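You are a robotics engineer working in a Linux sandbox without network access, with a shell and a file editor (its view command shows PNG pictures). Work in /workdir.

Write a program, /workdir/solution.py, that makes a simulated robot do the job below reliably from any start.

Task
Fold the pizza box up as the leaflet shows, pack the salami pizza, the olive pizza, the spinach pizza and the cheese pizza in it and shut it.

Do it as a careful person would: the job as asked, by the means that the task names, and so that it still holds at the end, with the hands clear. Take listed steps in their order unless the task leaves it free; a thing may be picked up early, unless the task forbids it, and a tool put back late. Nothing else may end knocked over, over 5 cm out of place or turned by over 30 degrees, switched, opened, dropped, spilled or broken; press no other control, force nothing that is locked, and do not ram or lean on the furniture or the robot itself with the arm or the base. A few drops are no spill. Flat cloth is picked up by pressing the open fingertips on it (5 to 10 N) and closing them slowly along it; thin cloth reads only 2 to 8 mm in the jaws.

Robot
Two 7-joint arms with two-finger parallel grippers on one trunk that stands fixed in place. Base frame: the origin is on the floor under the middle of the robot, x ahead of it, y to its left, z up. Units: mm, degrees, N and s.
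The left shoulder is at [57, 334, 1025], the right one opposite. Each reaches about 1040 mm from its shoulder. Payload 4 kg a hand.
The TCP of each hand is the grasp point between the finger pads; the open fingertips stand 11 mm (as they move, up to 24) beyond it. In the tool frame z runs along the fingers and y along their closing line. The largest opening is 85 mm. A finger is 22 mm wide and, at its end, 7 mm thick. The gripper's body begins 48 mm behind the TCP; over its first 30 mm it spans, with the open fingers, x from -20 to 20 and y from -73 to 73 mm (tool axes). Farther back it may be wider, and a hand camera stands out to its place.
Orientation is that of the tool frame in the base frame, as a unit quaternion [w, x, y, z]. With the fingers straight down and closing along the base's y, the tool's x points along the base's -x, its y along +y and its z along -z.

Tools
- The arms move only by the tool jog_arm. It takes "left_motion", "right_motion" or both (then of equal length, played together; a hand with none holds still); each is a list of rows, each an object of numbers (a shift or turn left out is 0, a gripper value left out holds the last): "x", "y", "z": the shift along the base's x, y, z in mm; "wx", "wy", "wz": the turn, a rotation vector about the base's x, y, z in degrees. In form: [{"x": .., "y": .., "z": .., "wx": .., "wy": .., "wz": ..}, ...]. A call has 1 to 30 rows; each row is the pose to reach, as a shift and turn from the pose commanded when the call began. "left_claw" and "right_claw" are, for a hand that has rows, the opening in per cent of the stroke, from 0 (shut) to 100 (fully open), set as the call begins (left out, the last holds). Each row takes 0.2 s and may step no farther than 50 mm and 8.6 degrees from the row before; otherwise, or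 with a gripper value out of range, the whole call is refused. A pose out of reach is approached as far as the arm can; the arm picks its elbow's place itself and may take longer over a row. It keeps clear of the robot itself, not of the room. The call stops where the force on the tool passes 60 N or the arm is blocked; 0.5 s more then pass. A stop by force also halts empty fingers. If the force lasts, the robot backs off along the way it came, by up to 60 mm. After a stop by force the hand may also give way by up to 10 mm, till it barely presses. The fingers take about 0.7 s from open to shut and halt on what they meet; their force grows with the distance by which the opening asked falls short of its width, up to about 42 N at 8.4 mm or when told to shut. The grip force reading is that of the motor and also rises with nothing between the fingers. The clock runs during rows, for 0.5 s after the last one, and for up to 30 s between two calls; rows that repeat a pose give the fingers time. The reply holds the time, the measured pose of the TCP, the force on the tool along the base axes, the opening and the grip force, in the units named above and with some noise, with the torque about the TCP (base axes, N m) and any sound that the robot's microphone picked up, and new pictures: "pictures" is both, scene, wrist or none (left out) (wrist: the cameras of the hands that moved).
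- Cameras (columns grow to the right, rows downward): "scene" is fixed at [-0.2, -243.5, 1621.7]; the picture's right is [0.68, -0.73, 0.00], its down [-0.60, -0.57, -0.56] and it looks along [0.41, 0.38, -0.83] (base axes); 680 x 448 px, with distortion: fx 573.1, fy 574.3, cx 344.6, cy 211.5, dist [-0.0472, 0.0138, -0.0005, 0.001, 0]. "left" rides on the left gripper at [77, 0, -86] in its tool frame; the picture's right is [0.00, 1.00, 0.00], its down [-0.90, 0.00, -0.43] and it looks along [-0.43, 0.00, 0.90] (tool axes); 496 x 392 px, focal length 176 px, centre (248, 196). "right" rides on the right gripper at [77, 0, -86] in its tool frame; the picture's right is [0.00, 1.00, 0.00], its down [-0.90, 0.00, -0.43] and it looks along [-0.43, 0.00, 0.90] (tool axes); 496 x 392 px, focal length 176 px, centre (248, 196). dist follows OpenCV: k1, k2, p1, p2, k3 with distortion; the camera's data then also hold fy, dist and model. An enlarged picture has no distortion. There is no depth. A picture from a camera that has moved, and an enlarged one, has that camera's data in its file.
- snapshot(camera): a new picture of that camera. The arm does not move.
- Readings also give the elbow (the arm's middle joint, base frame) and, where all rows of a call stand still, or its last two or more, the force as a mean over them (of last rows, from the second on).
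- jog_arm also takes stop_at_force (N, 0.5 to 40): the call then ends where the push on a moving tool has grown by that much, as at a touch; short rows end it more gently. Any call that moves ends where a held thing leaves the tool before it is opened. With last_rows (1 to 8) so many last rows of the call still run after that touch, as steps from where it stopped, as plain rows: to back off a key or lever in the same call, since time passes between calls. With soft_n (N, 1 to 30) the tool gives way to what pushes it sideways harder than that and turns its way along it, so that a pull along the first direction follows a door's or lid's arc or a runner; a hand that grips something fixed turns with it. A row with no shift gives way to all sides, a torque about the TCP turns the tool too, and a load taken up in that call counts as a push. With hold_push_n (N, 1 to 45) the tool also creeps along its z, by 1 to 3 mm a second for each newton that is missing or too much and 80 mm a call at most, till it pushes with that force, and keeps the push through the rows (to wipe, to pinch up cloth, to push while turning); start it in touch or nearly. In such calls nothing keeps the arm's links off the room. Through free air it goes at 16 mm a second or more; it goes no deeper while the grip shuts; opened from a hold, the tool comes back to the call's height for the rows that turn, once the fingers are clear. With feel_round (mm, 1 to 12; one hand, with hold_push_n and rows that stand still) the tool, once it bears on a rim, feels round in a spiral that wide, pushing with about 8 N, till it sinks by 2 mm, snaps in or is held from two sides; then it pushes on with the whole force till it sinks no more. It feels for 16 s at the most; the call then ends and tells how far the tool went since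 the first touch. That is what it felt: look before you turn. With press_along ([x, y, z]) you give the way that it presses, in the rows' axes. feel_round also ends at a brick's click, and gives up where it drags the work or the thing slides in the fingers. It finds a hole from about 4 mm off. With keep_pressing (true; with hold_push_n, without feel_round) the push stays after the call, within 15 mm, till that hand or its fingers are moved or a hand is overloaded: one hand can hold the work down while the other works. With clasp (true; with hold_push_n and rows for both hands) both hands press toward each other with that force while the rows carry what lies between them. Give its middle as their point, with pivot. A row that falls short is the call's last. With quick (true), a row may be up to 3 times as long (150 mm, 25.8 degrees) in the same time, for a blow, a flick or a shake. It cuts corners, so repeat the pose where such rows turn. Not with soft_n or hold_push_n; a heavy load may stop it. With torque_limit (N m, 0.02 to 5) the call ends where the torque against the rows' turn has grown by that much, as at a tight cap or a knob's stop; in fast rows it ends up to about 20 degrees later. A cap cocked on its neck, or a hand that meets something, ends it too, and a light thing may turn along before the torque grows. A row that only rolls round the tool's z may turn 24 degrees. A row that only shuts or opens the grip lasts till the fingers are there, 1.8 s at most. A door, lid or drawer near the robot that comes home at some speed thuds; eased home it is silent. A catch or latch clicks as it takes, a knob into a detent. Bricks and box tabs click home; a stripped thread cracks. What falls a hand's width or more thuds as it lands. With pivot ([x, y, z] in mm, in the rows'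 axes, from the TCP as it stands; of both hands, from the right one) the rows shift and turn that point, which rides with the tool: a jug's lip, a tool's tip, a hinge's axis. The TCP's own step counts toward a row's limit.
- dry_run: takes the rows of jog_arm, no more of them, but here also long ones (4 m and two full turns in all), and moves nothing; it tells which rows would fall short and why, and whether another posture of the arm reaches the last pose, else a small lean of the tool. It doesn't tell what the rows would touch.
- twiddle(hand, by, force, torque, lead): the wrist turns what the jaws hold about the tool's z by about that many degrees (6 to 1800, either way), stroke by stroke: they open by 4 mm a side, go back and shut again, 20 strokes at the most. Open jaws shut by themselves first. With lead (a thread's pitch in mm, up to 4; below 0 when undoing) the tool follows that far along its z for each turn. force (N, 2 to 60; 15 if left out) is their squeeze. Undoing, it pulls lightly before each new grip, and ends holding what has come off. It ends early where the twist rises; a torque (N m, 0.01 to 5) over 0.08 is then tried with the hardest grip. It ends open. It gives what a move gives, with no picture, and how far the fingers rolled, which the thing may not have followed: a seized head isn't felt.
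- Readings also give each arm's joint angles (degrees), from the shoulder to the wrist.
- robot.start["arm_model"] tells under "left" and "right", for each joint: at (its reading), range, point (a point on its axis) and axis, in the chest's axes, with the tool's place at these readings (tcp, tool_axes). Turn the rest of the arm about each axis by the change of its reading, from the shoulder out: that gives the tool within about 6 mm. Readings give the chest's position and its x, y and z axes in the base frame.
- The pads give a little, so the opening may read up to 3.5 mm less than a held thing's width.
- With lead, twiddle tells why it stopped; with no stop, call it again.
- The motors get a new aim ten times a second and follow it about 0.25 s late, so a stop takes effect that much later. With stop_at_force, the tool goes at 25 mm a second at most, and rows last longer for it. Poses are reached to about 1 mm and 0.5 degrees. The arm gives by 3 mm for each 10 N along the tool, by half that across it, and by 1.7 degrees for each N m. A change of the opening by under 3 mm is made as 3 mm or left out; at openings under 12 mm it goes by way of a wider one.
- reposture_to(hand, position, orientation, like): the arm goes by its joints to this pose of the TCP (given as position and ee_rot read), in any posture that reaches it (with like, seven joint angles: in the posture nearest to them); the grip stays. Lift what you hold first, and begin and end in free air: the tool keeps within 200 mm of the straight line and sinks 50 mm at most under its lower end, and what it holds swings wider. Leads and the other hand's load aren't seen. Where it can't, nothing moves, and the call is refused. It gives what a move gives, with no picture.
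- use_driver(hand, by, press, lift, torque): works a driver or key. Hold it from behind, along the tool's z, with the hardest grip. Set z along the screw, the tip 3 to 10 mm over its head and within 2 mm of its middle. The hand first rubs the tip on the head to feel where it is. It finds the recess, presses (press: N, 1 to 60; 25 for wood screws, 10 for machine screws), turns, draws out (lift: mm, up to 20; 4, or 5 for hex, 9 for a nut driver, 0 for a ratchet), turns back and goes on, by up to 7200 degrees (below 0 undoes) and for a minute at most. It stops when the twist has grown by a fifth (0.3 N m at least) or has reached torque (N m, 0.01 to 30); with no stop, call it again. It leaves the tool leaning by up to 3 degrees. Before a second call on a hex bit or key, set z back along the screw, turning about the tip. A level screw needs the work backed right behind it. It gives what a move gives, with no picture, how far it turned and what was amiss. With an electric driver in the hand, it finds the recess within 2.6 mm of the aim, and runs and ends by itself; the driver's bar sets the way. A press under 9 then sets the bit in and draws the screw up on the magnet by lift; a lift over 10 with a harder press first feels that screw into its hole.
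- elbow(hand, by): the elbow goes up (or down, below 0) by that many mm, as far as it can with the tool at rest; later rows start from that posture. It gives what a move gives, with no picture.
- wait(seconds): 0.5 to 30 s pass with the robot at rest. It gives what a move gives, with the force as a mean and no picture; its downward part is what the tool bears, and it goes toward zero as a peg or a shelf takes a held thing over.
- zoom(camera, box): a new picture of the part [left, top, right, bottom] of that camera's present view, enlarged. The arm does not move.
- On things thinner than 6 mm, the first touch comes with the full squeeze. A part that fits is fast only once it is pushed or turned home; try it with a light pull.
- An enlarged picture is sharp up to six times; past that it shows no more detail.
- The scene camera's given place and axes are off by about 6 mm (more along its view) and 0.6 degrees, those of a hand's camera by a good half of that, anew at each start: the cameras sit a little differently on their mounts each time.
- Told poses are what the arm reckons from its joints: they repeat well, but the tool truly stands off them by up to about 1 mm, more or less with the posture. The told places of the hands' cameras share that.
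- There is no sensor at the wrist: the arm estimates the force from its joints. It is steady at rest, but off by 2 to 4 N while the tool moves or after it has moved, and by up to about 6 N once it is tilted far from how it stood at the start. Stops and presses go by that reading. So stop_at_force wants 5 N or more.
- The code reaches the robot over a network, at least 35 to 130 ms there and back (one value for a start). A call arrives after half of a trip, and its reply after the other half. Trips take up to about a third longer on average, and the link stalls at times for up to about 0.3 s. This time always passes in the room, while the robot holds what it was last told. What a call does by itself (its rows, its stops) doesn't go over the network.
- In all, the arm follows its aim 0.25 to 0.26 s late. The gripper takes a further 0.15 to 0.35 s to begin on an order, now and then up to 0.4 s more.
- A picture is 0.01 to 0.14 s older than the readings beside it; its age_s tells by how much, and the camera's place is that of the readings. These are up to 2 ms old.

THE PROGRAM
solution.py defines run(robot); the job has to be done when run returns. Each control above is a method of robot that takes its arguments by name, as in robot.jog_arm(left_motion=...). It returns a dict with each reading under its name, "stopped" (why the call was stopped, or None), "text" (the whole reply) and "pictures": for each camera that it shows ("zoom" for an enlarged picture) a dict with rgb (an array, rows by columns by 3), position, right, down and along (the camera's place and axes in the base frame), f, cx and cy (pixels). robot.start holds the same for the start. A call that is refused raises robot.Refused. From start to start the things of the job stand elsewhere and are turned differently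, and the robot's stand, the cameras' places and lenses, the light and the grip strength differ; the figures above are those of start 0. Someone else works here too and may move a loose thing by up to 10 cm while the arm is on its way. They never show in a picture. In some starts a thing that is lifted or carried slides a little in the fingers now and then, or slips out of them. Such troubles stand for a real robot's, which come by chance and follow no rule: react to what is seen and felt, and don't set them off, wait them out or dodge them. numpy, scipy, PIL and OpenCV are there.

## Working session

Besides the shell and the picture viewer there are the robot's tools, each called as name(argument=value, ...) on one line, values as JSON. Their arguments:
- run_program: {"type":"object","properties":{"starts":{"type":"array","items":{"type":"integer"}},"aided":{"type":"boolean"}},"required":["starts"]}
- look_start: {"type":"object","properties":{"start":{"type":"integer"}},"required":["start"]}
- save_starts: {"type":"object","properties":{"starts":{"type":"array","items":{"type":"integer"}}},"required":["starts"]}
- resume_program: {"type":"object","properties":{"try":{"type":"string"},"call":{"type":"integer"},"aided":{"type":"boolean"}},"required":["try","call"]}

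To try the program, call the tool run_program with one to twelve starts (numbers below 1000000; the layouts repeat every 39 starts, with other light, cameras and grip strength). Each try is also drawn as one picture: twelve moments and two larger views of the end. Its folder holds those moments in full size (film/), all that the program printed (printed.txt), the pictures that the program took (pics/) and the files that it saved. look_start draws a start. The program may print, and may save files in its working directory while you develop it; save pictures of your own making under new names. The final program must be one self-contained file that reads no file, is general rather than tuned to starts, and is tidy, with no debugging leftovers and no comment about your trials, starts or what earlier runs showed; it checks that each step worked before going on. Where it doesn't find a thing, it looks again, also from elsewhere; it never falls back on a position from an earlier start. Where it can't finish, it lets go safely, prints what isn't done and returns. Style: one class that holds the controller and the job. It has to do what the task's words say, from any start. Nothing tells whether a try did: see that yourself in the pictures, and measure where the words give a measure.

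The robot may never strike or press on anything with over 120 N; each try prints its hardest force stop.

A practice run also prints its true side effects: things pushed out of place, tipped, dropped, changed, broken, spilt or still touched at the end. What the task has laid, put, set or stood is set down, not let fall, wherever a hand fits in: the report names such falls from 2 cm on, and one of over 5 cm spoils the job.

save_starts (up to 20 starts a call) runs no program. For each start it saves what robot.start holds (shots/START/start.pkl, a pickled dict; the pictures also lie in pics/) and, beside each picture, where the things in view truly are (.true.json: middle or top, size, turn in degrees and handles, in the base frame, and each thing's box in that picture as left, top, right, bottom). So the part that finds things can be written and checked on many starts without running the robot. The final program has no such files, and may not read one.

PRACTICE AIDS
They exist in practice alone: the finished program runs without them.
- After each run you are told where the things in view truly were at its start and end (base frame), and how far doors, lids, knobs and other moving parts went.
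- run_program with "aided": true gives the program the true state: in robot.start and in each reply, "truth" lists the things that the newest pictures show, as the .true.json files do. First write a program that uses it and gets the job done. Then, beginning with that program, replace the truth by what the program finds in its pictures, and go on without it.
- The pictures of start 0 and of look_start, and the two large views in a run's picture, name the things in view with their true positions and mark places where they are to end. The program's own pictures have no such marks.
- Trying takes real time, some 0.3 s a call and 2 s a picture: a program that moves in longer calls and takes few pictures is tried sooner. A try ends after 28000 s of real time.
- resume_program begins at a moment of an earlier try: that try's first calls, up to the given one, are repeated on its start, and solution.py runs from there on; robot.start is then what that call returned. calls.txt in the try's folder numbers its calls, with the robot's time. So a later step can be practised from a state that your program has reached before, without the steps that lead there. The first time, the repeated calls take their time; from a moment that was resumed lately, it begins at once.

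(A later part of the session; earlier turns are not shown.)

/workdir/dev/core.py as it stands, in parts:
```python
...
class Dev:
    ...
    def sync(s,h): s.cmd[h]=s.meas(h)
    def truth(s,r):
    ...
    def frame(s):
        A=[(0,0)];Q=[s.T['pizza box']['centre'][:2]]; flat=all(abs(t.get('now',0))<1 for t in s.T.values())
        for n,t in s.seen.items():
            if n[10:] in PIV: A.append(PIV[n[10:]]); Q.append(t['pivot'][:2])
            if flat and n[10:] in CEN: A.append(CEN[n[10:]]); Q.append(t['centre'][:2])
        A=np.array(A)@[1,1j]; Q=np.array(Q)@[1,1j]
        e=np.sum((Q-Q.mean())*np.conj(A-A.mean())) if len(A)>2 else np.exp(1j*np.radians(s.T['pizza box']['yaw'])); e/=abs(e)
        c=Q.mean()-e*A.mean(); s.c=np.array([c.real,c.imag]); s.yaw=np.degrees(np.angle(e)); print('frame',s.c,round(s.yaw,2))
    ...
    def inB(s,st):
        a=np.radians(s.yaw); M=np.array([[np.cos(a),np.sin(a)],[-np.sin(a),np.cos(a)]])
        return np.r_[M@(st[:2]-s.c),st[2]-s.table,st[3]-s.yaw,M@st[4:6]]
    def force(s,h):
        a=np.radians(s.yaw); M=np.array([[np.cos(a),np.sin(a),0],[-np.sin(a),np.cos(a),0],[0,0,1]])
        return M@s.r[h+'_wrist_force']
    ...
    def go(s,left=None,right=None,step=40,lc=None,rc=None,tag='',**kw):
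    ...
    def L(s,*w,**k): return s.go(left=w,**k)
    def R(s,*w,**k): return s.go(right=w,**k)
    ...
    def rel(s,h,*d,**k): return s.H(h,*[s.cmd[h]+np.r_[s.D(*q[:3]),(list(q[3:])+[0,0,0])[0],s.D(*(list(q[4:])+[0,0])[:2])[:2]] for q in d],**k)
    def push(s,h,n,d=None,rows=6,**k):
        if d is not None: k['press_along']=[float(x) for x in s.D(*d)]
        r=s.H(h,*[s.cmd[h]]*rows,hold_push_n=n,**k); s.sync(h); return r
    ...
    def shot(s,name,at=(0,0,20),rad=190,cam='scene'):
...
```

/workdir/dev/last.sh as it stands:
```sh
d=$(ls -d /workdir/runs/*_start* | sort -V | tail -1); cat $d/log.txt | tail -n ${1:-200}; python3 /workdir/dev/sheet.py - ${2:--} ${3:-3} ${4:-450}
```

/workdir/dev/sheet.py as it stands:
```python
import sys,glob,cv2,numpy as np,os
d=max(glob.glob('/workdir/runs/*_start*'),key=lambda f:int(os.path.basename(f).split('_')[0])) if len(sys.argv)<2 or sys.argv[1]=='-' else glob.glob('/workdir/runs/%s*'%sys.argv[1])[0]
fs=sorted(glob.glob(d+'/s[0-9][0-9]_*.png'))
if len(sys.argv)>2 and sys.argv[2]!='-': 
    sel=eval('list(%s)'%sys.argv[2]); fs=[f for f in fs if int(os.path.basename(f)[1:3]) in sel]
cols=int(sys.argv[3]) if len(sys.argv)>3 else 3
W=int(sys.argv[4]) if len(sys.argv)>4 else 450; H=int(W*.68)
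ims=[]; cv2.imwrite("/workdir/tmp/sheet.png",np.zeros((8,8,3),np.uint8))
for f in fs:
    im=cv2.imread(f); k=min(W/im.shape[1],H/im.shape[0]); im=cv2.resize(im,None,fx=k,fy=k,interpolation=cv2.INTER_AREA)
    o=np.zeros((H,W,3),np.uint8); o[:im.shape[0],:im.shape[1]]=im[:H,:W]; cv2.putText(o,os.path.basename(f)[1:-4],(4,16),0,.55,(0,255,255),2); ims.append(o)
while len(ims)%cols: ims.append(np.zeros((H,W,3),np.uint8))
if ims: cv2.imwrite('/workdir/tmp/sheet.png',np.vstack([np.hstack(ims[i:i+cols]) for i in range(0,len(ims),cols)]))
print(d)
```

```bash
cd /workdir
cat > dev/ops.py <<'E'
def rot2(a): a=np.radians(a); return np.array([np.cos(a),np.sin(a)])
def hold(s,h,u,v,yaw,lu=0,lv=0,w=3,n=35,claw=100):
    B=s.B; t=np.radians(np.hypot(lu,lv)); back=13 if claw==100 else 0
    d=np.array([lu,lv])/max(1e-6,np.hypot(lu,lv)); u,v=np.array([u,v])+d*back*np.sin(t); w0=w-back*np.cos(t)+11*np.sin(t)
    s.H(h,B(u,v,110,yaw,lu,lv),B(u,v,w0+2,yaw,lu,lv),claw=claw)
    s.push(h,n,(0,0,-1),keep_pressing=True,tag='hold')
def unhold(s,h,up=110):
    s.rel(h,(0,0,25),(0,0,25)); s.sync(h); q=s.inB(s.cmd[h]); q[2]=up; s.H(h,s.B(*q))
def fold(s,h,hinge,out,L,yaw,to=133,r=38,dwell=0,lv=0,lu=0):
    B=s.B; hinge=np.array(hinge,float); out=np.array(out,float)
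    P=lambda d,w:B(*(hinge+out*d),w,yaw,lu,lv)
    s.H(h,P(L+13,110),P(L+13,4),claw=0)
    s.H(h,P(L+13,-4),step=1,stop_at_force=5,tag='table')
    s.push(h,11,(*-out,0),rows=9,tag='edge')
    def tip(a):
        t=np.radians(a)
        if a<=90: return np.array([L*np.cos(t)+1.5*np.sin(t),L*np.sin(t)-np.interp(a,[45,90],[0,4])])
        rr=np.interp(a,[90,110],[L-4,r]); return np.array([rr*np.cos(t)+1.5*np.sin(t),1.5+rr*np.sin(t)-1.5*np.cos(t)])
    way=[]
    for a in [6,12,20,30,40,50,60,72,85,100,112,122,to]:
        d=tip(a)-tip(0); d[0]+=np.interp(a,[25,65],[0,4]); way.append((*(out*d[0]),d[1]))
    s.rel(h,*way,way[-1],tag='fold')
    if dwell:
        r_=s.robot.wait(seconds=dwell); s.calls+=1; s.truth(r_)
    s.rel(h,(*(out*10),12),(*(out*30),35),(*(out*30),80),tag='off'); s.sync(h)
def ear(s,h,su,sv,yaw,to=160,side=72,r=40,R=14):
    B=s.B; t=np.radians(side); up=np.array([su*np.cos(t),0,np.sin(t)]); inn=np.array([-su*np.sin(t),0,np.cos(t)]); al=np.array([0,sv,0.])
    H=np.array([su*91.5,sv*93.2,1.5]); way=[]
    for a in np.r_[-15,np.linspace(0,to,11)]:
        c,n=rot2(a); e=al*c+inn*n; nn=al*n-inn*c
        hh=np.interp(a,[60,120],[42,20]); p=H+up*hh+e*r; nh=nn[:2]/np.linalg.norm(nn[:2])
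        way.append(B(*(p[:2]+nh*R),np.interp(a,[0,60],[14,24]),yaw))
    top=way[0].copy(); top[2]=s.table+110
    s.H(h,top,*way,way[-1],claw=0,tag='ear')
    q=s.inB(way[-1]); s.H(h,B(q[0]-su*8,q[1],q[2]+10,yaw),B(q[0]-su*20,q[1]+sv*10,75,yaw),B(q[0]-su*20,q[1]+sv*10,110,yaw),tag='off')
E
cat > dev/e1.py <<'E'
def run(robot):
    s=Dev(robot); s.frame(); B=s.B
    s.go(left=[B(60,60,150,180,-15)],right=[B(-152,-60,150,-90)],lc=100,rc=0)
    hold(s,'left',55,0,180,-15)
    fold(s,'right',(-91.5,0),(-1,0),48.1,-90,dwell=15)
    unhold(s,'left'); s.frame()
    s.shot('side1')
    s.go(left=[B(152,0,120,90)],right=[B(-55,0,120,0,15)],lc=0,rc=100)
    hold(s,'right',-55,0,0,15)
    fold(s,'left',(91.5,0),(1,0),48.1,90)
    unhold(s,'right'); s.frame()
    s.go(left=[B(0,150,120,90)],right=[B(0,-60,120,-90,0,15)],lc=0,rc=100)
    s.shot('side2')
    hold(s,'right',0,-70,-90,0,15,n=25)
    ear(s,'left',1,1,90); ear(s,'left',-1,1,90)
    unhold(s,'right'); s.frame()
    s.go(left=[B(0,70,120,270,0,-15)],right=[B(0,-150,120,-90)],lc=100,rc=0)
    hold(s,'left',0,70,270,0,-15,n=25)
    ear(s,'right',1,-1,-90); ear(s,'right',-1,-1,-90)
    s.R(B(0,-260,150,-90))
    s.shot('ears'); s.shot('ears',cam='right'); s.shot('ears',cam='left')
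E
cat dev/core.py dev/ops.py dev/e1.py > solution.py
```

```text
(no output)
```

run_program(starts=[18], aided=true)

```text
start 18: the program ran to its end; ended at 107 s after 45 calls; force stops 0; side effects: pizza box is still touched; picture: runs/015_start18/film.png
truly, at the start (base frame, mm): pizza box middle [409.0, 117.0, 741.0], turned 10.0 degrees; salami pizza middle [366.0, -270.0, 760.0], turned -94.0 degrees; pizza box inside top [408.0, 119.0, 743.0], turned 10.0 degrees; olive pizza middle [367.0, -186.0, 760.0], turned -92.0 degrees; spinach pizza middle [480.0, -272.0, 760.0], turned -90.0 degrees; cheese pizza middle [481.0, -188.0, 760.0], turned -88.0 degrees; pizza box front wall middle [430.0, -2.0, 741.0], turned to -0.0 degrees (shut 90.0, open 0.0); pizza box wall top middle [435.0, -29.0, 741.0], turned to -0.0 degrees (shut 90.0, open 0.0); pizza box right front ear middle [544.0, 17.0, 741.0], turned to -0.0 degrees (shut 90.0, open 0.0); serving board middle [423.0, -229.0, 745.0], turned -91.0 degrees; pizza box right side middle [523.0, 138.0, 741.0], turned to 0.0 degrees (shut 90.0, open 0.0); pizza box inner wall middle [440.0, -55.0, 741.0], turned to 0.0 degrees (shut 90.0, open 0.0); green shaker lid middle [670.0, -200.0, 820.0], turned -90.0 degrees; pizza box left front ear middle [317.0, -24.0, 741.0], turned to -0.0 degrees (shut 90.0, open 0.0); pizza box left side middle [295.0, 96.0, 741.0], turned to 0.0 degrees (shut 90.0, open 0.0); leaflet middle [717.0, 64.0, 873.0], turned -86.0 degrees
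truly, at the end (base frame, mm): pizza box middle [412.0, 117.0, 741.0], turned 10.0 degrees; salami pizza middle [366.0, -270.0, 760.0], turned -94.0 degrees; pizza box inside top [411.0, 119.0, 743.0], turned 10.0 degrees; olive pizza middle [367.0, -186.0, 760.0], turned -92.0 degrees; spinach pizza middle [480.0, -272.0, 760.0], turned -90.0 degrees; cheese pizza middle [481.0, -188.0, 760.0], turned -88.0 degrees; pizza box back wall middle [390.0, 236.0, 741.0], turned to 0.0 degrees (shut 90.0, open 0.0); pizza box right back ear middle [504.0, 256.0, 745.0], turned to 0.1 degrees (shut 90.0, open 0.0); pizza box left back ear middle [277.0, 215.0, 742.0], turned to 0.0 degrees (shut 90.0, open 0.0); pizza box right side middle [525.0, 137.0, 745.0], turned to 8.1 degrees (shut 90.0, open 0.0); pizza box left side middle [298.0, 97.0, 742.0], turned to 0.1 degrees (shut 90.0, open 0.0); pizza box lid middle [370.0, 350.0, 741.0], turned to -0.0 degrees (shut 90.0, open 0.0); pizza box inner wall middle [442.0, -55.0, 742.0], turned to 0.0 degrees (shut 90.0, open 0.0); pizza box front wall middle [433.0, -2.0, 742.0], turned to 0.1 degrees (shut 90.0, open 0.0); serving board middle [423.0, -229.0, 745.0], turned -91.0 degrees; pizza box right lid wing middle [473.0, 371.0, 742.0], turned to 0.0 degrees (shut 90.0, open 0.0)
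truly, parts that move: pizza box front wall turns from 90 (shut) to 0 (open) degrees: -0 at the start, -0 to 0.1 on the way, 0.1 at the end; pizza box wall top turns from 90 (shut) to 0 (open) degrees: -0 at the start, -0 to -0 on the way, -0 at the end; pizza box right front ear turns from 90 (shut) to 0 (open) degrees: -0 at the start, -0 to -0 on the way, 0 at the end; pizza box right side turns from 90 (shut) to 0 (open) degrees: 0 at the start, 0 to 8.1 on the way, 8.1 at the end; pizza box inner wall turns from 90 (shut) to 0 (open) degrees: 0 at the start, 0 to 0 on the way, 0 at the end; pizza box left front ear turns from 90 (shut) to 0 (open) degrees: -0 at the start, -0 to -0 on the way, 0 at the end; pizza box left side turns from 90 (shut) to 0 (open) degrees: 0 at the start, 0 to 0.1 on the way, 0.1 at the end; pizza box right back ear turns from 90 (shut) to 0 (open) degrees: 0 at the start, 0 to 0.1 on the way, 0.1 at the end
```

```bash
cd /workdir; dev/last.sh 200 - 3 450 | cut -c1-220 | grep -v ^frame
```

```text
      T: box [409.0, 117.0, 741.0] yaw 10.0 tilt 0
#1 5.0s  L [ 56.2  40.4 161.4 150.7 -12.8  -0. ] F[ 1.  -1.1  0.3] o85.2 R [-151.8  -59.7  149.9  -90.     0.1   -0.2] F[-0.8  1.1  0.1] o0.0 
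#2 6.4s  L [ 59.8  60.  150.3 180.2 -15.2  -0.2] F[ 0.6 -0.4  0.2] o85.2 R [-151.7  -59.7  149.9  -90.     0.1   -0.2] F[-0.5  1.1  0. ] o0.0 
#3 8.0s  L [ 51.5  -0.4  -4.9 180.  -15.4  -0.1] F[ 0.9 -1.5  0.4] o85.2 
#4 9.7s hold L [ 51.8  -0.5  -8.2 180.  -14.6   0. ] F[-8.2  5.1 33.8] o85.6 
#5 11.3s  R [-153.1   -0.1    3.7  -90.     0.1   -0.3] F[ 0.2  1.2 -1.6] o0.0 
#6 13.5s table R [-153.4    0.2   -0.6  -90.     0.1   -0.2] F[-2.4  1.9 -0.4] o0.0 stopped in row 8 (right hand): touch
#7 15.9s edge R [-142.4   -0.    -0.5  -89.7   -0.6   -0.4] F[-10.4   1.3   1.1] o0.0 
      T: box [411.0, 117.0, 741.0] yaw 10.0 tilt 0 front_wall=0.1 Rback_ear=0.1
#8 19.2s fold R [-68.   -0.5  29.8 -90.1  -0.   -0.2] F[-0.1  0.6  0.2] o0.0 
      T: box [412.0, 116.0, 741.0] yaw 10.0 tilt 0 Lside=0.1
#10 36.2s off R [-97.5  -0.2  87.4 -90.1   0.1  -0.2] F[-2.7  3.  -1.6] o0.0 right hand out of reach, approached as far as the arm can: row 4 (row 4: the arm would meet the other arm; short by 22.0 mm and 0.0 degrees)
#11 37.2s  L [ 51.6  -0.2  -0.3 180.  -15.   -0. ] F[ 0.6 -1.   0.2] o85.2 
      T: box [411.0, 117.0, 742.0] yaw 10.0 tilt 0
#12 38.5s  L [ 50.8  -0.  110.8 179.8 -15.   -0. ] F[ 0.5 -0.5  0.9] o85.2 
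#13 shot 1 side1
#14 41.8s  L [152.7   0.4 120.2  89.8   0.2  -0. ] F[0.5 0.1 0. ] o0.0 R [-54.5   0.2 120.1   0.2  14.9  -0.2] F[-0.3  1.4 -2.1] o85.2 
#15 43.4s  R [-51.3  -0.4  -5.9   0.1  14.9  -0.3] F[-2.6  3.1 -1.8] o85.2 
#16 45.1s hold R [-50.7   1.2  -8.5   0.2  15.1  -0.3] F[-8.3 -4.8 35.1] o86.0 
      T: box [411.0, 117.0, 741.0] yaw 10.0 tilt 0
#17 46.5s  L [152.    0.2   4.1  90.    0.    0.2] F[0.1 0.9 0.9] o0.0 
#18 48.7s table L [152.1  -0.1  -0.2  89.9   0.2  -0. ] F[-1.8  0.9  5.2] o0.0 
#19 51.1s edge L [144.7  -0.1   0.   90.3   1.2  -0.2] F[10.6  0.6  1. ] o0.0 
#20 54.6s fold L [66.8 -0.  26.4 89.9  0.1  0.1] F[0.3 0.6 1.2] o0.0 
      T: Rside=8.1
#21 56.2s off L [ 96.8   0.4 106.6  90.    0.1   0.1] F[-0.1  0.2 -1.1] o0.0 
#22 57.2s  R [-51.3  -0.5  -3.6   0.2  14.8  -0. ] F[-3.1  3.3 -0.3] o85.2 
      T: box [411.0, 117.0, 742.0] yaw 10.0 tilt 0
#23 58.5s  R [-51.5  -0.  110.8   0.2  14.8   0.1] F[-2.9  2.3 -0.7] o85.2 
#24 61.8s  L [  0.6 149.4 120.   90.2   0.1   0.1] F[ 0.8 -0.  -0.2] o0.0 R [ -0.2 -60.  120.8 -90.2  -0.1  14.9] F[ 0.4  3.4 -2.5] o85.2 
#25 shot 2 side2
#26 63.2s  R [ -0.3 -65.8  -4.4 -90.1  -0.1  14.8] F[ 0.5  1.9 -1.5] o85.2 
#27 65.0s hold R [  0.5 -66.3  -8.3 -90.   -0.1  14.4] F[-6.9 -3.8 26.2] o85.6 
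      T: box [411.0, 117.0, 741.0] yaw 10.0 tilt 0
#28 69.4s ear L [71.3 60.2 23.7 90.1  0.1  0.1] F[-0.2  0.2  0. ] o0.0 
#29 71.5s off L [ 52.   70.1 109.2  90.2   0.1   0.1] F[ 0.1 -0.6 -0.8] o0.0 
#30 78.0s ear L [-70.3  59.9  23.3  90.2   0.1   0.1] F[-0.2  0.5 -0.6] o0.0 
#31 79.4s off L [-51.   70.  110.1  90.1   0.2  -0.1] F[0.2 1.  0. ] o0.0 
#32 80.4s  R [ -0.3 -66.    2.  -90.1   0.   14.7] F[ 1.1  2.7 -3.3] o85.2 
      T: box [411.0, 117.0, 742.0] yaw 10.0 tilt 0
#33 81.7s  R [ -0.6 -66.3 110.1 -90.1   0.   14.7] F[ 0.6  3.5 -2.9] o85.2 
#34 87.5s  L [ -4.9  70.  117.9 248.3   0.3 -13. ] F[ 1.2  0.2 -0.5] o85.2 R [   0.2 -149.9  119.8  -90.1    0.1    0.4] F[-2.1  1.7 -2.7] o0.0 
#35 88.6s  L [  0.8  70.  119.9 270.1  -0.1 -14.8] F[0.8 0.8 0. ] o85.2 R [   0.2 -149.9  119.8  -90.1    0.1    0.4] F[-1.7  1.1 -2.4] o0.0 
#36 90.0s  L [  0.3  66.2  -4.8 270.1  -0.2 -14.8] F[0.5 0.2 0. ] o85.2 
#37 91.8s hold L [  0.7  66.3  -7.9 269.9  -0.1 -14.6] F[-2.1  2.3 24.1] o85.6 
      T: box [411.0, 117.0, 741.0] yaw 10.0 tilt 0
#38 96.2s ear R [ 71.3 -60.8  24.1 -90.    0.1   0.4] F[-1.9  1.6 -3.1] o0.0 
#39 98.3s off R [ 51.9 -70.7 109.6 -90.1   0.1   0.4] F[-1.   1.1 -2. ] o0.0 
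#40 103.7s ear R [-71.5 -60.7  23.4 -90.1   0.1   0.4] F[-2.4  1.  -2.9] o0.0 
#41 105.2s off R [-51.5 -70.4 110.4 -90.1   0.2   0.5] F[-1.5  2.  -2.3] o0.0 
#42 107.0s  R [  -0.5 -260.9  150.1  -90.1    0.1    0.6] F[-0.5  1.2 -2.2] o0.0 
      T: box [412.0, 117.0, 741.0] yaw 10.0 tilt 0
#43 shot 3 ears
#44 shot 4 ears
#45 shot 5 ears
/workdir/runs/015_start18
```

View /workdir/tmp/sheet.png

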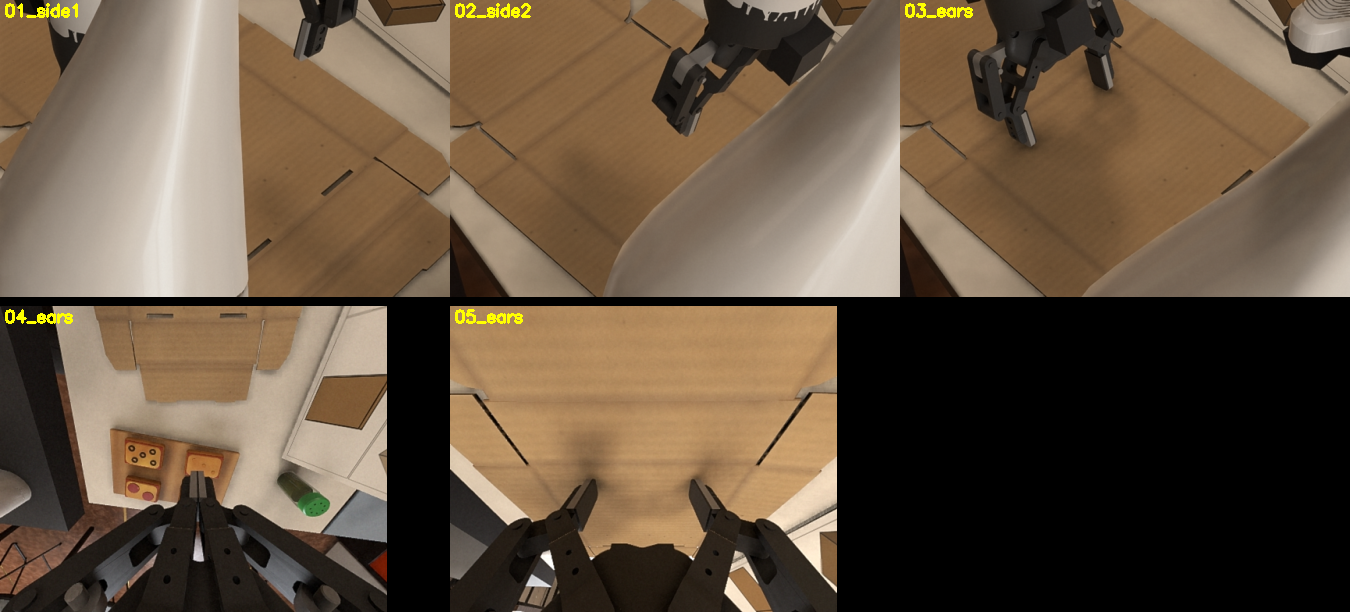

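```bash
cd /workdir
cat > dev/e1.py <<'E'
def run(robot):
    s=Dev(robot); s.frame(); B=s.B
    s.go(left=[B(60,60,150,180,-15)],right=[B(-152,-60,150,-90)],lc=100,rc=0)
    hold(s,'left',10,0,180,-25,n=40)
    def trial(yaw,N,n):
        h='right'; d=11 if yaw%180==0 else 6.5
        s.frame(); P=lambda w:B(-139.6-d-5,0,w,yaw)
        s.R(P(12),P(3)); s.R(P(-5),step=1,stop_at_force=5,tag='table')
        s.push(h,N,(1,0,0),rows=8,tag='edge yaw%d N%d n%d'%(yaw,N,n))
        way=[(48.1*(1-np.cos(t)),0,48.1*np.sin(t)) for t in np.radians(np.linspace(0,15,n+1)[1:])]
        s.rel(h,*way,way[-1],tag='lift')
        s.rel(h,(-18,0,0),(-18,0,0)); s.sync(h)
    for a in ((-90,11,6),(-90,18,2),(-90,18,6),(0,18,6),(0,18,2),(0,11,6),(0,14,6)): trial(*a)
E
cat dev/core.py dev/ops.py dev/e1.py > solution.py
```

```text
(no output)
```

run_program(starts=[18], aided=true)

```text
start 18: the program ran to its end; ended at 68 s after 39 calls; force stops 0; side effects: pizza box is still touched; picture: runs/016_start18/film.png
truly, at the start (base frame, mm): pizza box middle [409.0, 117.0, 741.0], turned 10.0 degrees; salami pizza middle [366.0, -270.0, 760.0], turned -94.0 degrees; pizza box inside top [408.0, 119.0, 743.0], turned 10.0 degrees; olive pizza middle [367.0, -186.0, 760.0], turned -92.0 degrees; spinach pizza middle [480.0, -272.0, 760.0], turned -90.0 degrees; cheese pizza middle [481.0, -188.0, 760.0], turned -88.0 degrees; pizza box front wall middle [430.0, -2.0, 741.0], turned to -0.0 degrees (shut 90.0, open 0.0); pizza box wall top middle [435.0, -29.0, 741.0], turned to -0.0 degrees (shut 90.0, open 0.0); pizza box right front ear middle [544.0, 17.0, 741.0], turned to -0.0 degrees (shut 90.0, open 0.0); serving board middle [423.0, -229.0,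 745.0], turned -91.0 degrees; pizza box right side middle [523.0, 138.0, 741.0], turned to 0.0 degrees (shut 90.0, open 0.0); pizza box inner wall middle [440.0, -55.0, 741.0], turned to 0.0 degrees (shut 90.0, open 0.0); green shaker lid middle [670.0, -200.0, 820.0], turned -90.0 degrees; pizza box left front ear middle [317.0, -24.0, 741.0], turned to -0.0 degrees (shut 90.0, open 0.0); pizza box left side middle [295.0, 96.0, 741.0], turned to 0.0 degrees (shut 90.0, open 0.0); leaflet middle [717.0, 64.0, 873.0], turned -86.0 degrees
truly, at the end (base frame, mm): pizza box middle [417.0, 116.0, 741.0], turned 10.0 degrees; salami pizza middle [366.0, -270.0, 760.0], turned -94.0 degrees; pizza box inside top [417.0, 118.0, 743.0], turned 10.0 degrees; olive pizza middle [367.0, -186.0, 760.0], turned -92.0 degrees; spinach pizza middle [480.0, -272.0, 760.0], turned -90.0 degrees; cheese pizza middle [481.0, -188.0, 760.0], turned -88.0 degrees; pizza box left side middle [304.0, 95.0, 742.0], turned to 0.1 degrees (shut 90.0, open 0.0); pizza box right side middle [531.0, 137.0, 742.0], turned to 0.0 degrees (shut 90.0, open 0.0); pizza box back wall middle [396.0, 235.0, 742.0], turned to 0.0 degrees (shut 90.0, open 0.0); pizza box front wall middle [439.0, -3.0, 742.0], turned to 0.1 degrees (shut 90.0, open 0.0); pizza box left back ear middle [282.0, 214.0, 742.0], turned to 0.1 degrees (shut 90.0, open 0.0); pizza box left front ear middle [326.0, -25.0, 742.0], turned to 0.0 degrees (shut 90.0, open 0.0); pizza box wall top middle [444.0, -29.0, 742.0], turned to -0.0 degrees (shut 90.0, open 0.0); pizza box right back ear middle [509.0, 255.0, 742.0], turned to 0.1 degrees (shut 90.0, open 0.0); pizza box right front ear middle [553.0, 17.0, 742.0],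 turned to 0.0 degrees (shut 90.0, open 0.0); pizza box inner wall middle [449.0, -56.0, 742.0], turned to -0.0 degrees (shut 90.0, open 0.0)
truly, parts that move: pizza box front wall turns from 90 (shut) to 0 (open) degrees: -0 at the start, -0 to 0.1 on the way, 0.1 at the end; pizza box wall top turns from 90 (shut) to 0 (open) degrees: -0 at the start, -0 to -0 on the way, -0 at the end; pizza box right front ear turns from 90 (shut) to 0 (open) degrees: -0 at the start, -0 to -0 on the way, 0 at the end; pizza box right side turns from 90 (shut) to 0 (open) degrees: 0 at the start, 0 to 0 on the way, 0 at the end; pizza box inner wall turns from 90 (shut) to 0 (open) degrees: 0 at the start, 0 to 0 on the way, -0 at the end; pizza box left front ear turns from 90 (shut) to 0 (open) degrees: -0 at the start, -0 to -0 on the way, 0 at the end; pizza box left side turns from 90 (shut) to 0 (open) degrees: 0 at the start, 0 to 11.5 on the way, 0.1 at the end; pizza box right back ear turns from 90 (shut) to 0 (open) degrees: 0 at the start, 0 to 0.1 on the way, 0.1 at the end
```

```bash
cd /workdir; dev/last.sh 200 - 3 450 | cut -c1-120 | grep -E "edge|lift|T:|hold"
```

```text
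      T: box [409.0, 117.0, 741.0] yaw 10.0 tilt 0
#4 9.9s hold L [  4.3  -0.3  -5.6 180.1 -24.6  -0. ] F[-6.6  6.2 41. ] o85.6 
#7 15.9s edge yaw-90 N11 n6 R [-143.3    0.2   -0.2  -89.7   -0.6   -0.4] F[-9.   3.2  1.8] o0.0 
      T: box [410.0, 117.0, 741.0] yaw 10.0 tilt 0
#8 17.8s lift R [-141.5   -0.7    8.2  -89.8   -0.8   -0.5] F[-10.3   1.   -2. ] o0.0 
      T: box [411.0, 117.0, 741.0] yaw 10.0 tilt 0 Lside=10.4
      T: box [411.0, 116.0, 741.0] yaw 10.0 tilt 0 Lside=0.0
#12 24.0s edge yaw-90 N18 n2 R [-120.6    2.1    2.3  -90.1   -0.3    0.2] F[-3.9  1.2  6. ] o0.0 
#13 25.2s lift R [-117.2    0.9   12.1  -90.1   -0.1    0.2] F[-0.5 -0.5  0.8] o0.0 
#17 31.5s edge yaw-90 N18 n6 R [-141.    -0.4   -0.6  -89.5   -0.9   -0.3] F[-16.9   0.9   0.9] o0.0 
      T: box [413.0, 116.0, 741.0] yaw 10.0 tilt 0 front_wall=0.1 Lback_ear=0.1 Rback_ear=0.1
#18 33.4s lift R [-138.6   -0.7    9.   -89.5   -1.    -0.4] F[-13.4   1.2  -1. ] o0.0 
      T: box [415.0, 116.0, 741.0] yaw 10.0 tilt 0 Lside=11.4
      T: Lside=0.0
#22 41.7s edge yaw0 N18 n6 R [-150.    -0.1   -0.3    0.4   -1.2   -0.4] F[-17.6  -1.1   4.8] o0.0 
#23 43.7s lift R [-136.7   -0.2   11.6   -0.1   -0.1    0. ] F[-0.6  2.3 -0.9] o0.0 
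      T: box [417.0, 116.0, 741.0] yaw 10.0 tilt 0 Lside=0.9
#27 49.5s edge yaw0 N18 n2 R [-150.1   -0.2   -0.2    0.1   -1.2   -0.4] F[-17.   -0.    2.2] o0.0 
      T: Lside=0.1
#28 50.7s lift R [-148.8   -0.4    8.9    0.3   -1.4   -0.4] F[-14.7  -0.1  -3.1] o0.0 
      T: Lside=11.2
      T: Lside=0.0
#32 56.7s edge yaw0 N11 n6 R [-150.     0.3   -0.5    0.6   -0.7   -0.1] F[-11.    0.5   0.7] o0.0 
#33 58.7s lift R [-142.1   -0.2   12.1    0.3    0.     0. ] F[-1.6  2.5 -1.6] o0.0 
      T: Lside=0.7
#37 64.6s edge yaw0 N14 n6 R [-149.9    0.1   -0.3    0.1   -1.3   -0.5] F[-14.4   0.3   3.3] o0.0 
      T: Lside=0.6
#38 66.5s lift R [-148.9    0.1    8.6    0.1   -1.4   -0.4] F[-13.5   1.9  -3.8] o0.0 
      T: Lside=11.5
      T: Lside=0.1
```

```bash
cd /workdir; cat > dev/e1.py <<'E'
def run(robot):
    s=Dev(robot); s.frame(); B=s.B
    s.go(left=[B(-152,60,150,0)],right=[B(10,-60,150,-180,-25)],lc=0,rc=100)
    hold(s,'right',10,0,-180,-25,n=42)
    def trial(yaw,lu,claw,d,N):
        h='left'
        s.frame(); P=lambda w:B(-139.6-d-5,0,w,yaw,lu)
        w0=0 if not claw else 3
        s.L(P(15),P(15),P(15),P(15),P(w0+3),lc=claw); s.L(P(w0-6),step=1,stop_at_force=5,tag='table')
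        s.rel(h,(0,0,0.3),(0,0,0.3),tag='free')
        s.push(h,N,(1,0,0),rows=8,tag='edge yaw%d N%d'%(yaw,N))
        s.rel(h,*[(0,v,0) for v in range(2,17,2)],tag='slide+')
        s.rel(h,*[(0,-v,0) for v in range(2,31,2)],tag='slide-')
        s.rel(h,(0,8,0),(0,8,0),tag='mid')
        for i in range(5): s.rel(h,(0,0,1.5),(0,0,1.5),tag='up')
        s.rel(h,(-18,0,0),(-18,0,0),tag='off'); s.sync(h)
    trial(0,0,0,11,14); trial(90,0,0,6.5,14); trial(90,10,30,-12.5,14)
E
cat dev/core.py dev/ops.py dev/e1.py > solution.py
```

```text
(no output)
```

run_program(starts=[18], aided=true)

```text
start 18: the program ran to its end; ended at 70 s after 43 calls; force stops 0; side effects: pizza box is still touched; picture: runs/017_start18/film.png
truly, at the start (base frame, mm): pizza box middle [409.0, 117.0, 741.0], turned 10.0 degrees; salami pizza middle [366.0, -270.0, 760.0], turned -94.0 degrees; pizza box inside top [408.0, 119.0, 743.0], turned 10.0 degrees; olive pizza middle [367.0, -186.0, 760.0], turned -92.0 degrees; spinach pizza middle [480.0, -272.0, 760.0], turned -90.0 degrees; cheese pizza middle [481.0, -188.0, 760.0], turned -88.0 degrees; pizza box front wall middle [430.0, -2.0, 741.0], turned to -0.0 degrees (shut 90.0, open 0.0); pizza box wall top middle [435.0, -29.0, 741.0], turned to -0.0 degrees (shut 90.0, open 0.0); pizza box right front ear middle [544.0, 17.0, 741.0], turned to -0.0 degrees (shut 90.0, open 0.0); serving board middle [423.0, -229.0, 745.0], turned -91.0 degrees; pizza box right side middle [523.0, 138.0, 741.0], turned to 0.0 degrees (shut 90.0, open 0.0); pizza box inner wall middle [440.0, -55.0, 741.0], turned to 0.0 degrees (shut 90.0, open 0.0); green shaker lid middle [670.0, -200.0, 820.0], turned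 -90.0 degrees; pizza box left front ear middle [317.0, -24.0, 741.0], turned to -0.0 degrees (shut 90.0, open 0.0); pizza box left side middle [295.0, 96.0, 741.0], turned to 0.0 degrees (shut 90.0, open 0.0); leaflet middle [717.0, 64.0, 873.0], turned -86.0 degrees
truly, at the end (base frame, mm): pizza box middle [420.0, 126.0, 741.0], turned 8.0 degrees; salami pizza middle [366.0, -270.0, 760.0], turned -94.0 degrees; pizza box inside top [420.0, 128.0, 743.0], turned 8.0 degrees; olive pizza middle [367.0, -186.0, 760.0], turned -92.0 degrees; spinach pizza middle [480.0, -272.0, 760.0], turned -90.0 degrees; cheese pizza middle [481.0, -188.0, 760.0], turned -88.0 degrees; pizza box left side middle [305.0, 110.0, 741.0], turned to -0.0 degrees (shut 90.0, open 0.0); pizza box right side middle [534.0, 142.0, 742.0], turned to 0.1 degrees (shut 90.0, open 0.0); pizza box front wall middle [437.0, 6.0, 742.0], turned to 0.4 degrees (shut 90.0, open 0.0); pizza box left front ear middle [322.0, -11.0, 742.0], turned to 0.2 degrees (shut 90.0, open 0.0); pizza box back wall middle [403.0, 245.0, 741.0], turned to 0.0 degrees (shut 90.0, open 0.0); pizza box left back ear middle [289.0, 229.0, 742.0], turned to 0.1 degrees (shut 90.0, open 0.0); pizza box wall top middle [440.0, -21.0, 742.0], turned to -0.0 degrees (shut 90.0, open 0.0); pizza box right back ear middle [518.0, 261.0, 742.0], turned to 0.1 degrees (shut 90.0, open 0.0); pizza box right front ear middle [551.0, 21.0, 742.0], turned to 0.1 degrees (shut 90.0, open 0.0); pizza box inner wall middle [444.0, -47.0, 742.0], turned to -0.0 degrees (shut 90.0, open 0.0)
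truly, parts that move: pizza box front wall turns from 90 (shut) to 0 (open) degrees: -0 at the start, -0 to 0.4 on the way, 0.4 at the end; pizza box wall top turns from 90 (shut) to 0 (open) degrees: -0 at the start, -0 to -0 on the way, -0 at the end; pizza box right front ear turns from 90 (shut) to 0 (open) degrees: -0 at the start, -0 to 0.1 on the way, 0.1 at the end; pizza box right side turns from 90 (shut) to 0 (open) degrees: 0 at the start, 0 to 0.1 on the way, 0.1 at the end; pizza box inner wall turns from 90 (shut) to 0 (open) degrees: 0 at the start, 0 to 0 on the way, -0 at the end; pizza box left front ear turns from 90 (shut) to 0 (open) degrees: -0 at the start, -0 to 0.2 on the way, 0.2 at the end; pizza box left side turns from 90 (shut) to 0 (open) degrees: 0 at the start, 0 to 7.5 on the way, -0 at the end; pizza box left back ear turns from 90 (shut) to 0 (open) degrees: 0 at the start, 0 to 0.1 on the way, 0.1 at the end
```

```bash
cd /workdir; dev/last.sh 200 - 3 450 | cut -c1-110 | grep -E "edge|slide|T:|hold|up|free|mid|off"
```

```text
      T: box [409.0, 117.0, 741.0] yaw 10.0 tilt 0
#4 9.2s hold R [   5.4    1.1   -5.9 -179.9  -24.6   -0.3] F[-11.5  -6.9  41.4] o86.0 
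      T: box [409.0, 118.0, 741.0] yaw 10.0 tilt 0
#7 14.4s free L [-156.7   -0.2    0.    -0.1   -0.1    0.1] F[ 0.7  0.1 -0.4] o0.0 
#8 16.6s edge yaw0 N14 L [-144.9    2.3    0.2   -0.5   -1.     0.4] F[-13.4   1.1   2.7] o0.0 
      T: box [414.0, 120.0, 741.0] yaw 10.0 tilt 0 Rside=0.1 front_wall=0.4 Lback_ear=0.1 Lfront_ear=0.2 Rback
#9 18.8s slide+ L [-142.    12.7    0.1   -0.6   -0.7   -0.2] F[-10.5  -5.9   1. ] o0.0 
      T: box [417.0, 122.0, 741.0] yaw 9.0 tilt 0 Lside=0.1
#10 22.4s slide- L [-142.2  -10.6   -0.1   -0.3   -0.7    0.6] F[-8.9  2.4  2.2] o0.0 
#11 23.4s mid L [-142.    -8.8    0.    -0.6   -0.7   -0.2] F[-9.6 -5.3 -0.4] o0.0 
#12 24.4s up L [-141.8   -7.6    0.2   -0.5   -0.7   -0. ] F[-8.3 -4.9 -0.7] o0.0 
      T: Lside=0.8
#13 25.4s up L [-141.9   -7.2    2.    -0.5   -0.6   -0.1] F[-9.5 -4.  -1.7] o0.0 
      T: Lside=2.4
#14 26.4s up L [-141.7   -7.2    3.2   -0.5   -0.5   -0.1] F[-8.7 -3.6 -2.6] o0.0 
      T: Lside=3.8
#15 27.5s up L [-136.3   -6.7    6.5   -0.    -0.1   -0.1] F[0.2 0.6 0.5] o0.0 
      T: Lside=1.1
#16 28.5s up L [-136.5   -5.9    7.2   -0.     0.1   -0.1] F[ 0.7  1.  -0.1] o0.0 
#17 29.4s off L [-155.    -6.2    7.8   -0.     0.1   -0.1] F[0.8 1.3 0. ] o0.0 
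#20 36.0s free L [-151.3    0.2    0.2   90.2   -0.    -0.2] F[-0.2 -0.7  0. ] o0.0 
#21 38.1s edge yaw90 N14 L [-143.8   -0.2   -0.2   89.7   -1.1    0. ] F[-14.5  -4.7   1.6] o0.0 
      T: box [417.0, 123.0, 741.0] yaw 9.0 tilt 0 Lside=0.3
#22 40.4s slide+ L [-140.9   13.7    0.    89.6   -0.8   -0.3] F[-10.2  -6.2   0.5] o0.0 
      T: box [420.0, 126.0, 741.0] yaw 8.0 tilt 0
#23 43.9s slide- L [-141.8   -7.2    0.    90.    -1.     0.8] F[-8.6  8.6  3.1] o0.0 
#24 44.9s mid L [-141.3   -7.4   -0.1   89.6   -0.7   -0.1] F[-10.2  -4.8  -0.8] o0.0 
#25 45.9s up L [-141.3   -7.3    0.6   89.6   -0.7   -0.2] F[-9.5 -4.5 -1.1] o0.0 
      T: Lside=1.2
#26 46.9s up L [-141.2   -7.2    2.2   89.6   -0.7   -0.2] F[-9.1 -3.8 -1. ] o0.0 
      T: Lside=3.2
#27 47.9s up L [-141.2   -7.2    3.9   89.6   -0.7   -0.2] F[-9.4 -4.3 -1.4] o0.0 
      T: Lside=4.9
#28 48.9s up L [-141.2   -6.9    4.9   89.6   -0.7   -0.2] F[-8.3 -4.  -1.9] o0.0 
      T: Lside=6.4
#29 49.9s up L [-140.8   -6.5    6.2   89.7   -0.7   -0.1] F[-7.4 -3.5 -2.5] o0.0 
      T: Lside=7.5
#30 50.9s off L [-153.2   -5.9    7.8   90.1   -0.    -0.2] F[ 0.8 -0.2  1.1] o0.0 
      T: Lside=0.3
#33 55.3s free L [-132.6   -0.3    2.7   89.8    9.8    0. ] F[0.8 0.6 0.4] o25.9 
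#34 57.5s edge yaw90 N14 L [-111.2   -0.1    5.2   89.8    9.4   -0. ] F[-3.7  1.5  6.2] o26.4 
      T: Lside=-0.0
#35 59.6s slide+ L [-108.4   13.     5.4   89.8    9.9   -0.4] F[ 0.5 -2.5  5.1] o25.9 
#36 63.2s slide- L [-109.8  -12.7    3.8   89.8    9.7    0.2] F[-0.2  4.1  3.7] o26.4 
#37 64.2s mid L [-108.4   -8.1    4.9   89.8    9.9   -0.2] F[ 0.7 -0.5  2.8] o25.9 
#38 65.2s up L [-108.6   -7.2    5.4   89.8    9.8   -0.1] F[ 1.  -0.3  1.5] o25.9 
#39 66.1s up L [-110.1   -6.     5.7   89.8    9.8    0. ] F[0.1 0.9 0. ] o25.9 
#40 67.1s up L [-109.5   -6.1    7.1   89.8    9.8    0. ] F[ 0.2  0.8 -0.5] o25.9 
#41 68.1s up L [-109.6   -6.6    8.7   89.8    9.8    0. ] F[ 0.4  1.3 -1.2] o25.9 
#42 69.2s up L [-109.7   -6.1   11.    89.8    9.8    0. ] F[ 0.5  0.6 -1. ] o25.9 
#43 70.2s off L [-127.1   -5.8   10.7   89.8    9.9    0.1] F[0.5 1.1 0.3] o25.9 
```

```bash
cd /workdir
cat > dev/ops.py <<'E'
def rot2(a): a=np.radians(a); return np.array([np.cos(a),np.sin(a)])
def short(o): return np.interp(o,[0,20,42,65,85],[0,.3,2.4,6.8,13])
def hold(s,h,u,v,yaw,lu=0,lv=0,w=3,n=35,op=60):
    B=s.B; t=np.radians(np.hypot(lu,lv)); back=short(op)
    d=np.array([lu,lv])/max(1e-6,np.hypot(lu,lv)); u,v=np.array([u,v])+d*back*np.sin(t); w0=w-back*np.cos(t)+11*np.sin(t)
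    s.H(h,B(u,v,110,yaw,lu,lv),B(u,v,w0+2,yaw,lu,lv),claw=op/.85)
    s.push(h,n,(0,0,-1),keep_pressing=True,tag='hold')
def unhold(s,h,up=110):
    s.rel(h,(0,0,32),(0,0,32)); s.sync(h); q=s.inB(s.cmd[h]); q[2]=up; s.H(h,s.B(*q))
def lift(s,h,hinge,out,L,yaw,to=45,N=12):
    B=s.B; hinge=np.array(hinge,float); out=np.array(out,float)
    P=lambda d,w:B(*(hinge+out*d),w,yaw)
    s.H(h,P(L+12,80),claw=0)
    for k in range(4):
        s.H(h,P(L+12,3))
        s.H(h,P(L+12,-5),step=1,stop_at_force=5,tag='table')
        s.push(h,N,(*-out,-.2),rows=8,tag='edge')
        d0=(s.inB(s.cmd[h])[:2]-hinge)@out-6.5-L
        ang=np.degrees(np.cumsum([1.5,1.5,2,2,3,3,4,4,5]+[6]*20)/L); ang=np.r_[ang[ang<to-2],to,to]
        s.rel(h,*[(*(out*L*(np.cos(t)-1)),L*np.sin(t)) for t in np.radians(ang)],tag='lift')
        ok=s.force(h)[:2]@out>4
        s.rel(h,(*(out*12),0),(*(out*(L*(1-np.cos(np.radians(to)))+22)),0),tag='off %s'%ok); s.sync(h)
        if ok: return hinge+out*d0
        s.frame()
def over(s,h,hinge,out,L,yaw,to=133,frm=12,dwell=0):
    B=s.B; hinge=np.array(hinge,float); out=np.array(out,float)
    P=lambda d,w:B(*(hinge+out*d),w,yaw)
    way=[P(L+18,12),P(L+18,2)]
    for a in np.r_[frm,np.arange(25,to-4,12),to]:
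        c,n=rot2(a); r=L if a<=90 else np.interp(a,[90,105],[L-7,L-9])
        w=max(2,1.5+L*n-15) if a<=90 else 1.5+r*n-8
        way.append(P(r*c+1.5*n+12.5-np.interp(a,[10,30],[0,2]),w))
    s.H(h,*way,way[-1],tag='over')
    if dwell:
        r_=s.robot.wait(seconds=dwell); s.calls+=1; s.truth(r_)
    s.H(h,P(0,35),P(35,45),P(40,75),tag='off')
def ear(s,h,su,sv,yaw,to=160,side=72,r=40,R=13):
    B=s.B; t=np.radians(side); up=np.array([su*np.cos(t),0,np.sin(t)]); inn=np.array([-su*np.sin(t),0,np.cos(t)]); al=np.array([0,sv,0.])
    H=np.array([su*91.5,sv*93.2,1.5]); way=[]
    for a in np.r_[-15,np.linspace(0,to,11)]:
        c,n=rot2(a); e=al*c+inn*n; nn=al*n-inn*c
        hh=np.interp(a,[60,120],[42,20]); p=H+up*hh+e*r; nh=nn[:2]/np.linalg.norm(nn[:2])
        way.append(B(*(p[:2]+nh*R),np.interp(a,[0,60],[14,24]),yaw))
    top=way[0].copy(); top[2]=s.table+85
    s.H(h,top,*way,way[-1],claw=0,tag='ear')
    q=s.inB(way[-1]); s.H(h,B(q[0]-su*8,q[1],q[2]+10,yaw),B(q[0]-su*20,q[1]+sv*10,70,yaw),B(q[0]-su*20,q[1]+sv*10,85,yaw),tag='off')
E
cat > dev/e1.py <<'E'
def run(robot):
    s=Dev(robot); s.frame(); B=s.B
    s.go(left=[B(15,40,150,270,0,-30)],right=[B(-152,-60,120,-270)],lc=70,rc=0)
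    hold(s,'left',15,15,270,0,-30)
    hg=lift(s,'right',(-91.5,-35),(-1,0),48.1,-270)
    over(s,'right',hg,(-1,0),48.1,-270,dwell=15)
    unhold(s,'left'); s.frame()
    s.go(left=[B(152,35,120,270)],right=[B(-15,-40,120,-270,0,30)],lc=0,rc=70)
    hold(s,'right',-15,-15,-270,0,30)
    hg=lift(s,'left',(91.5,35),(1,0),48.1,270)
    over(s,'left',hg,(1,0),48.1,270)
    s.frame()
    s.shot('side2')
    ear(s,'left',1,1,270); ear(s,'left',-1,1,270)
    unhold(s,'right'); s.frame()
    s.go(left=[B(0,40,120,270,0,-30)],right=[B(0,-150,120,-270)],lc=70,rc=0)
    hold(s,'left',0,15,270,0,-30)
    ear(s,'right',1,-1,-270); ear(s,'right',-1,-1,-270)
    s.R(B(0,-200,150,-270))
    s.shot('ears'); s.shot('ears',cam='right')
E
cat dev/core.py dev/ops.py dev/e1.py > solution.py
```

```text
(no output)
```

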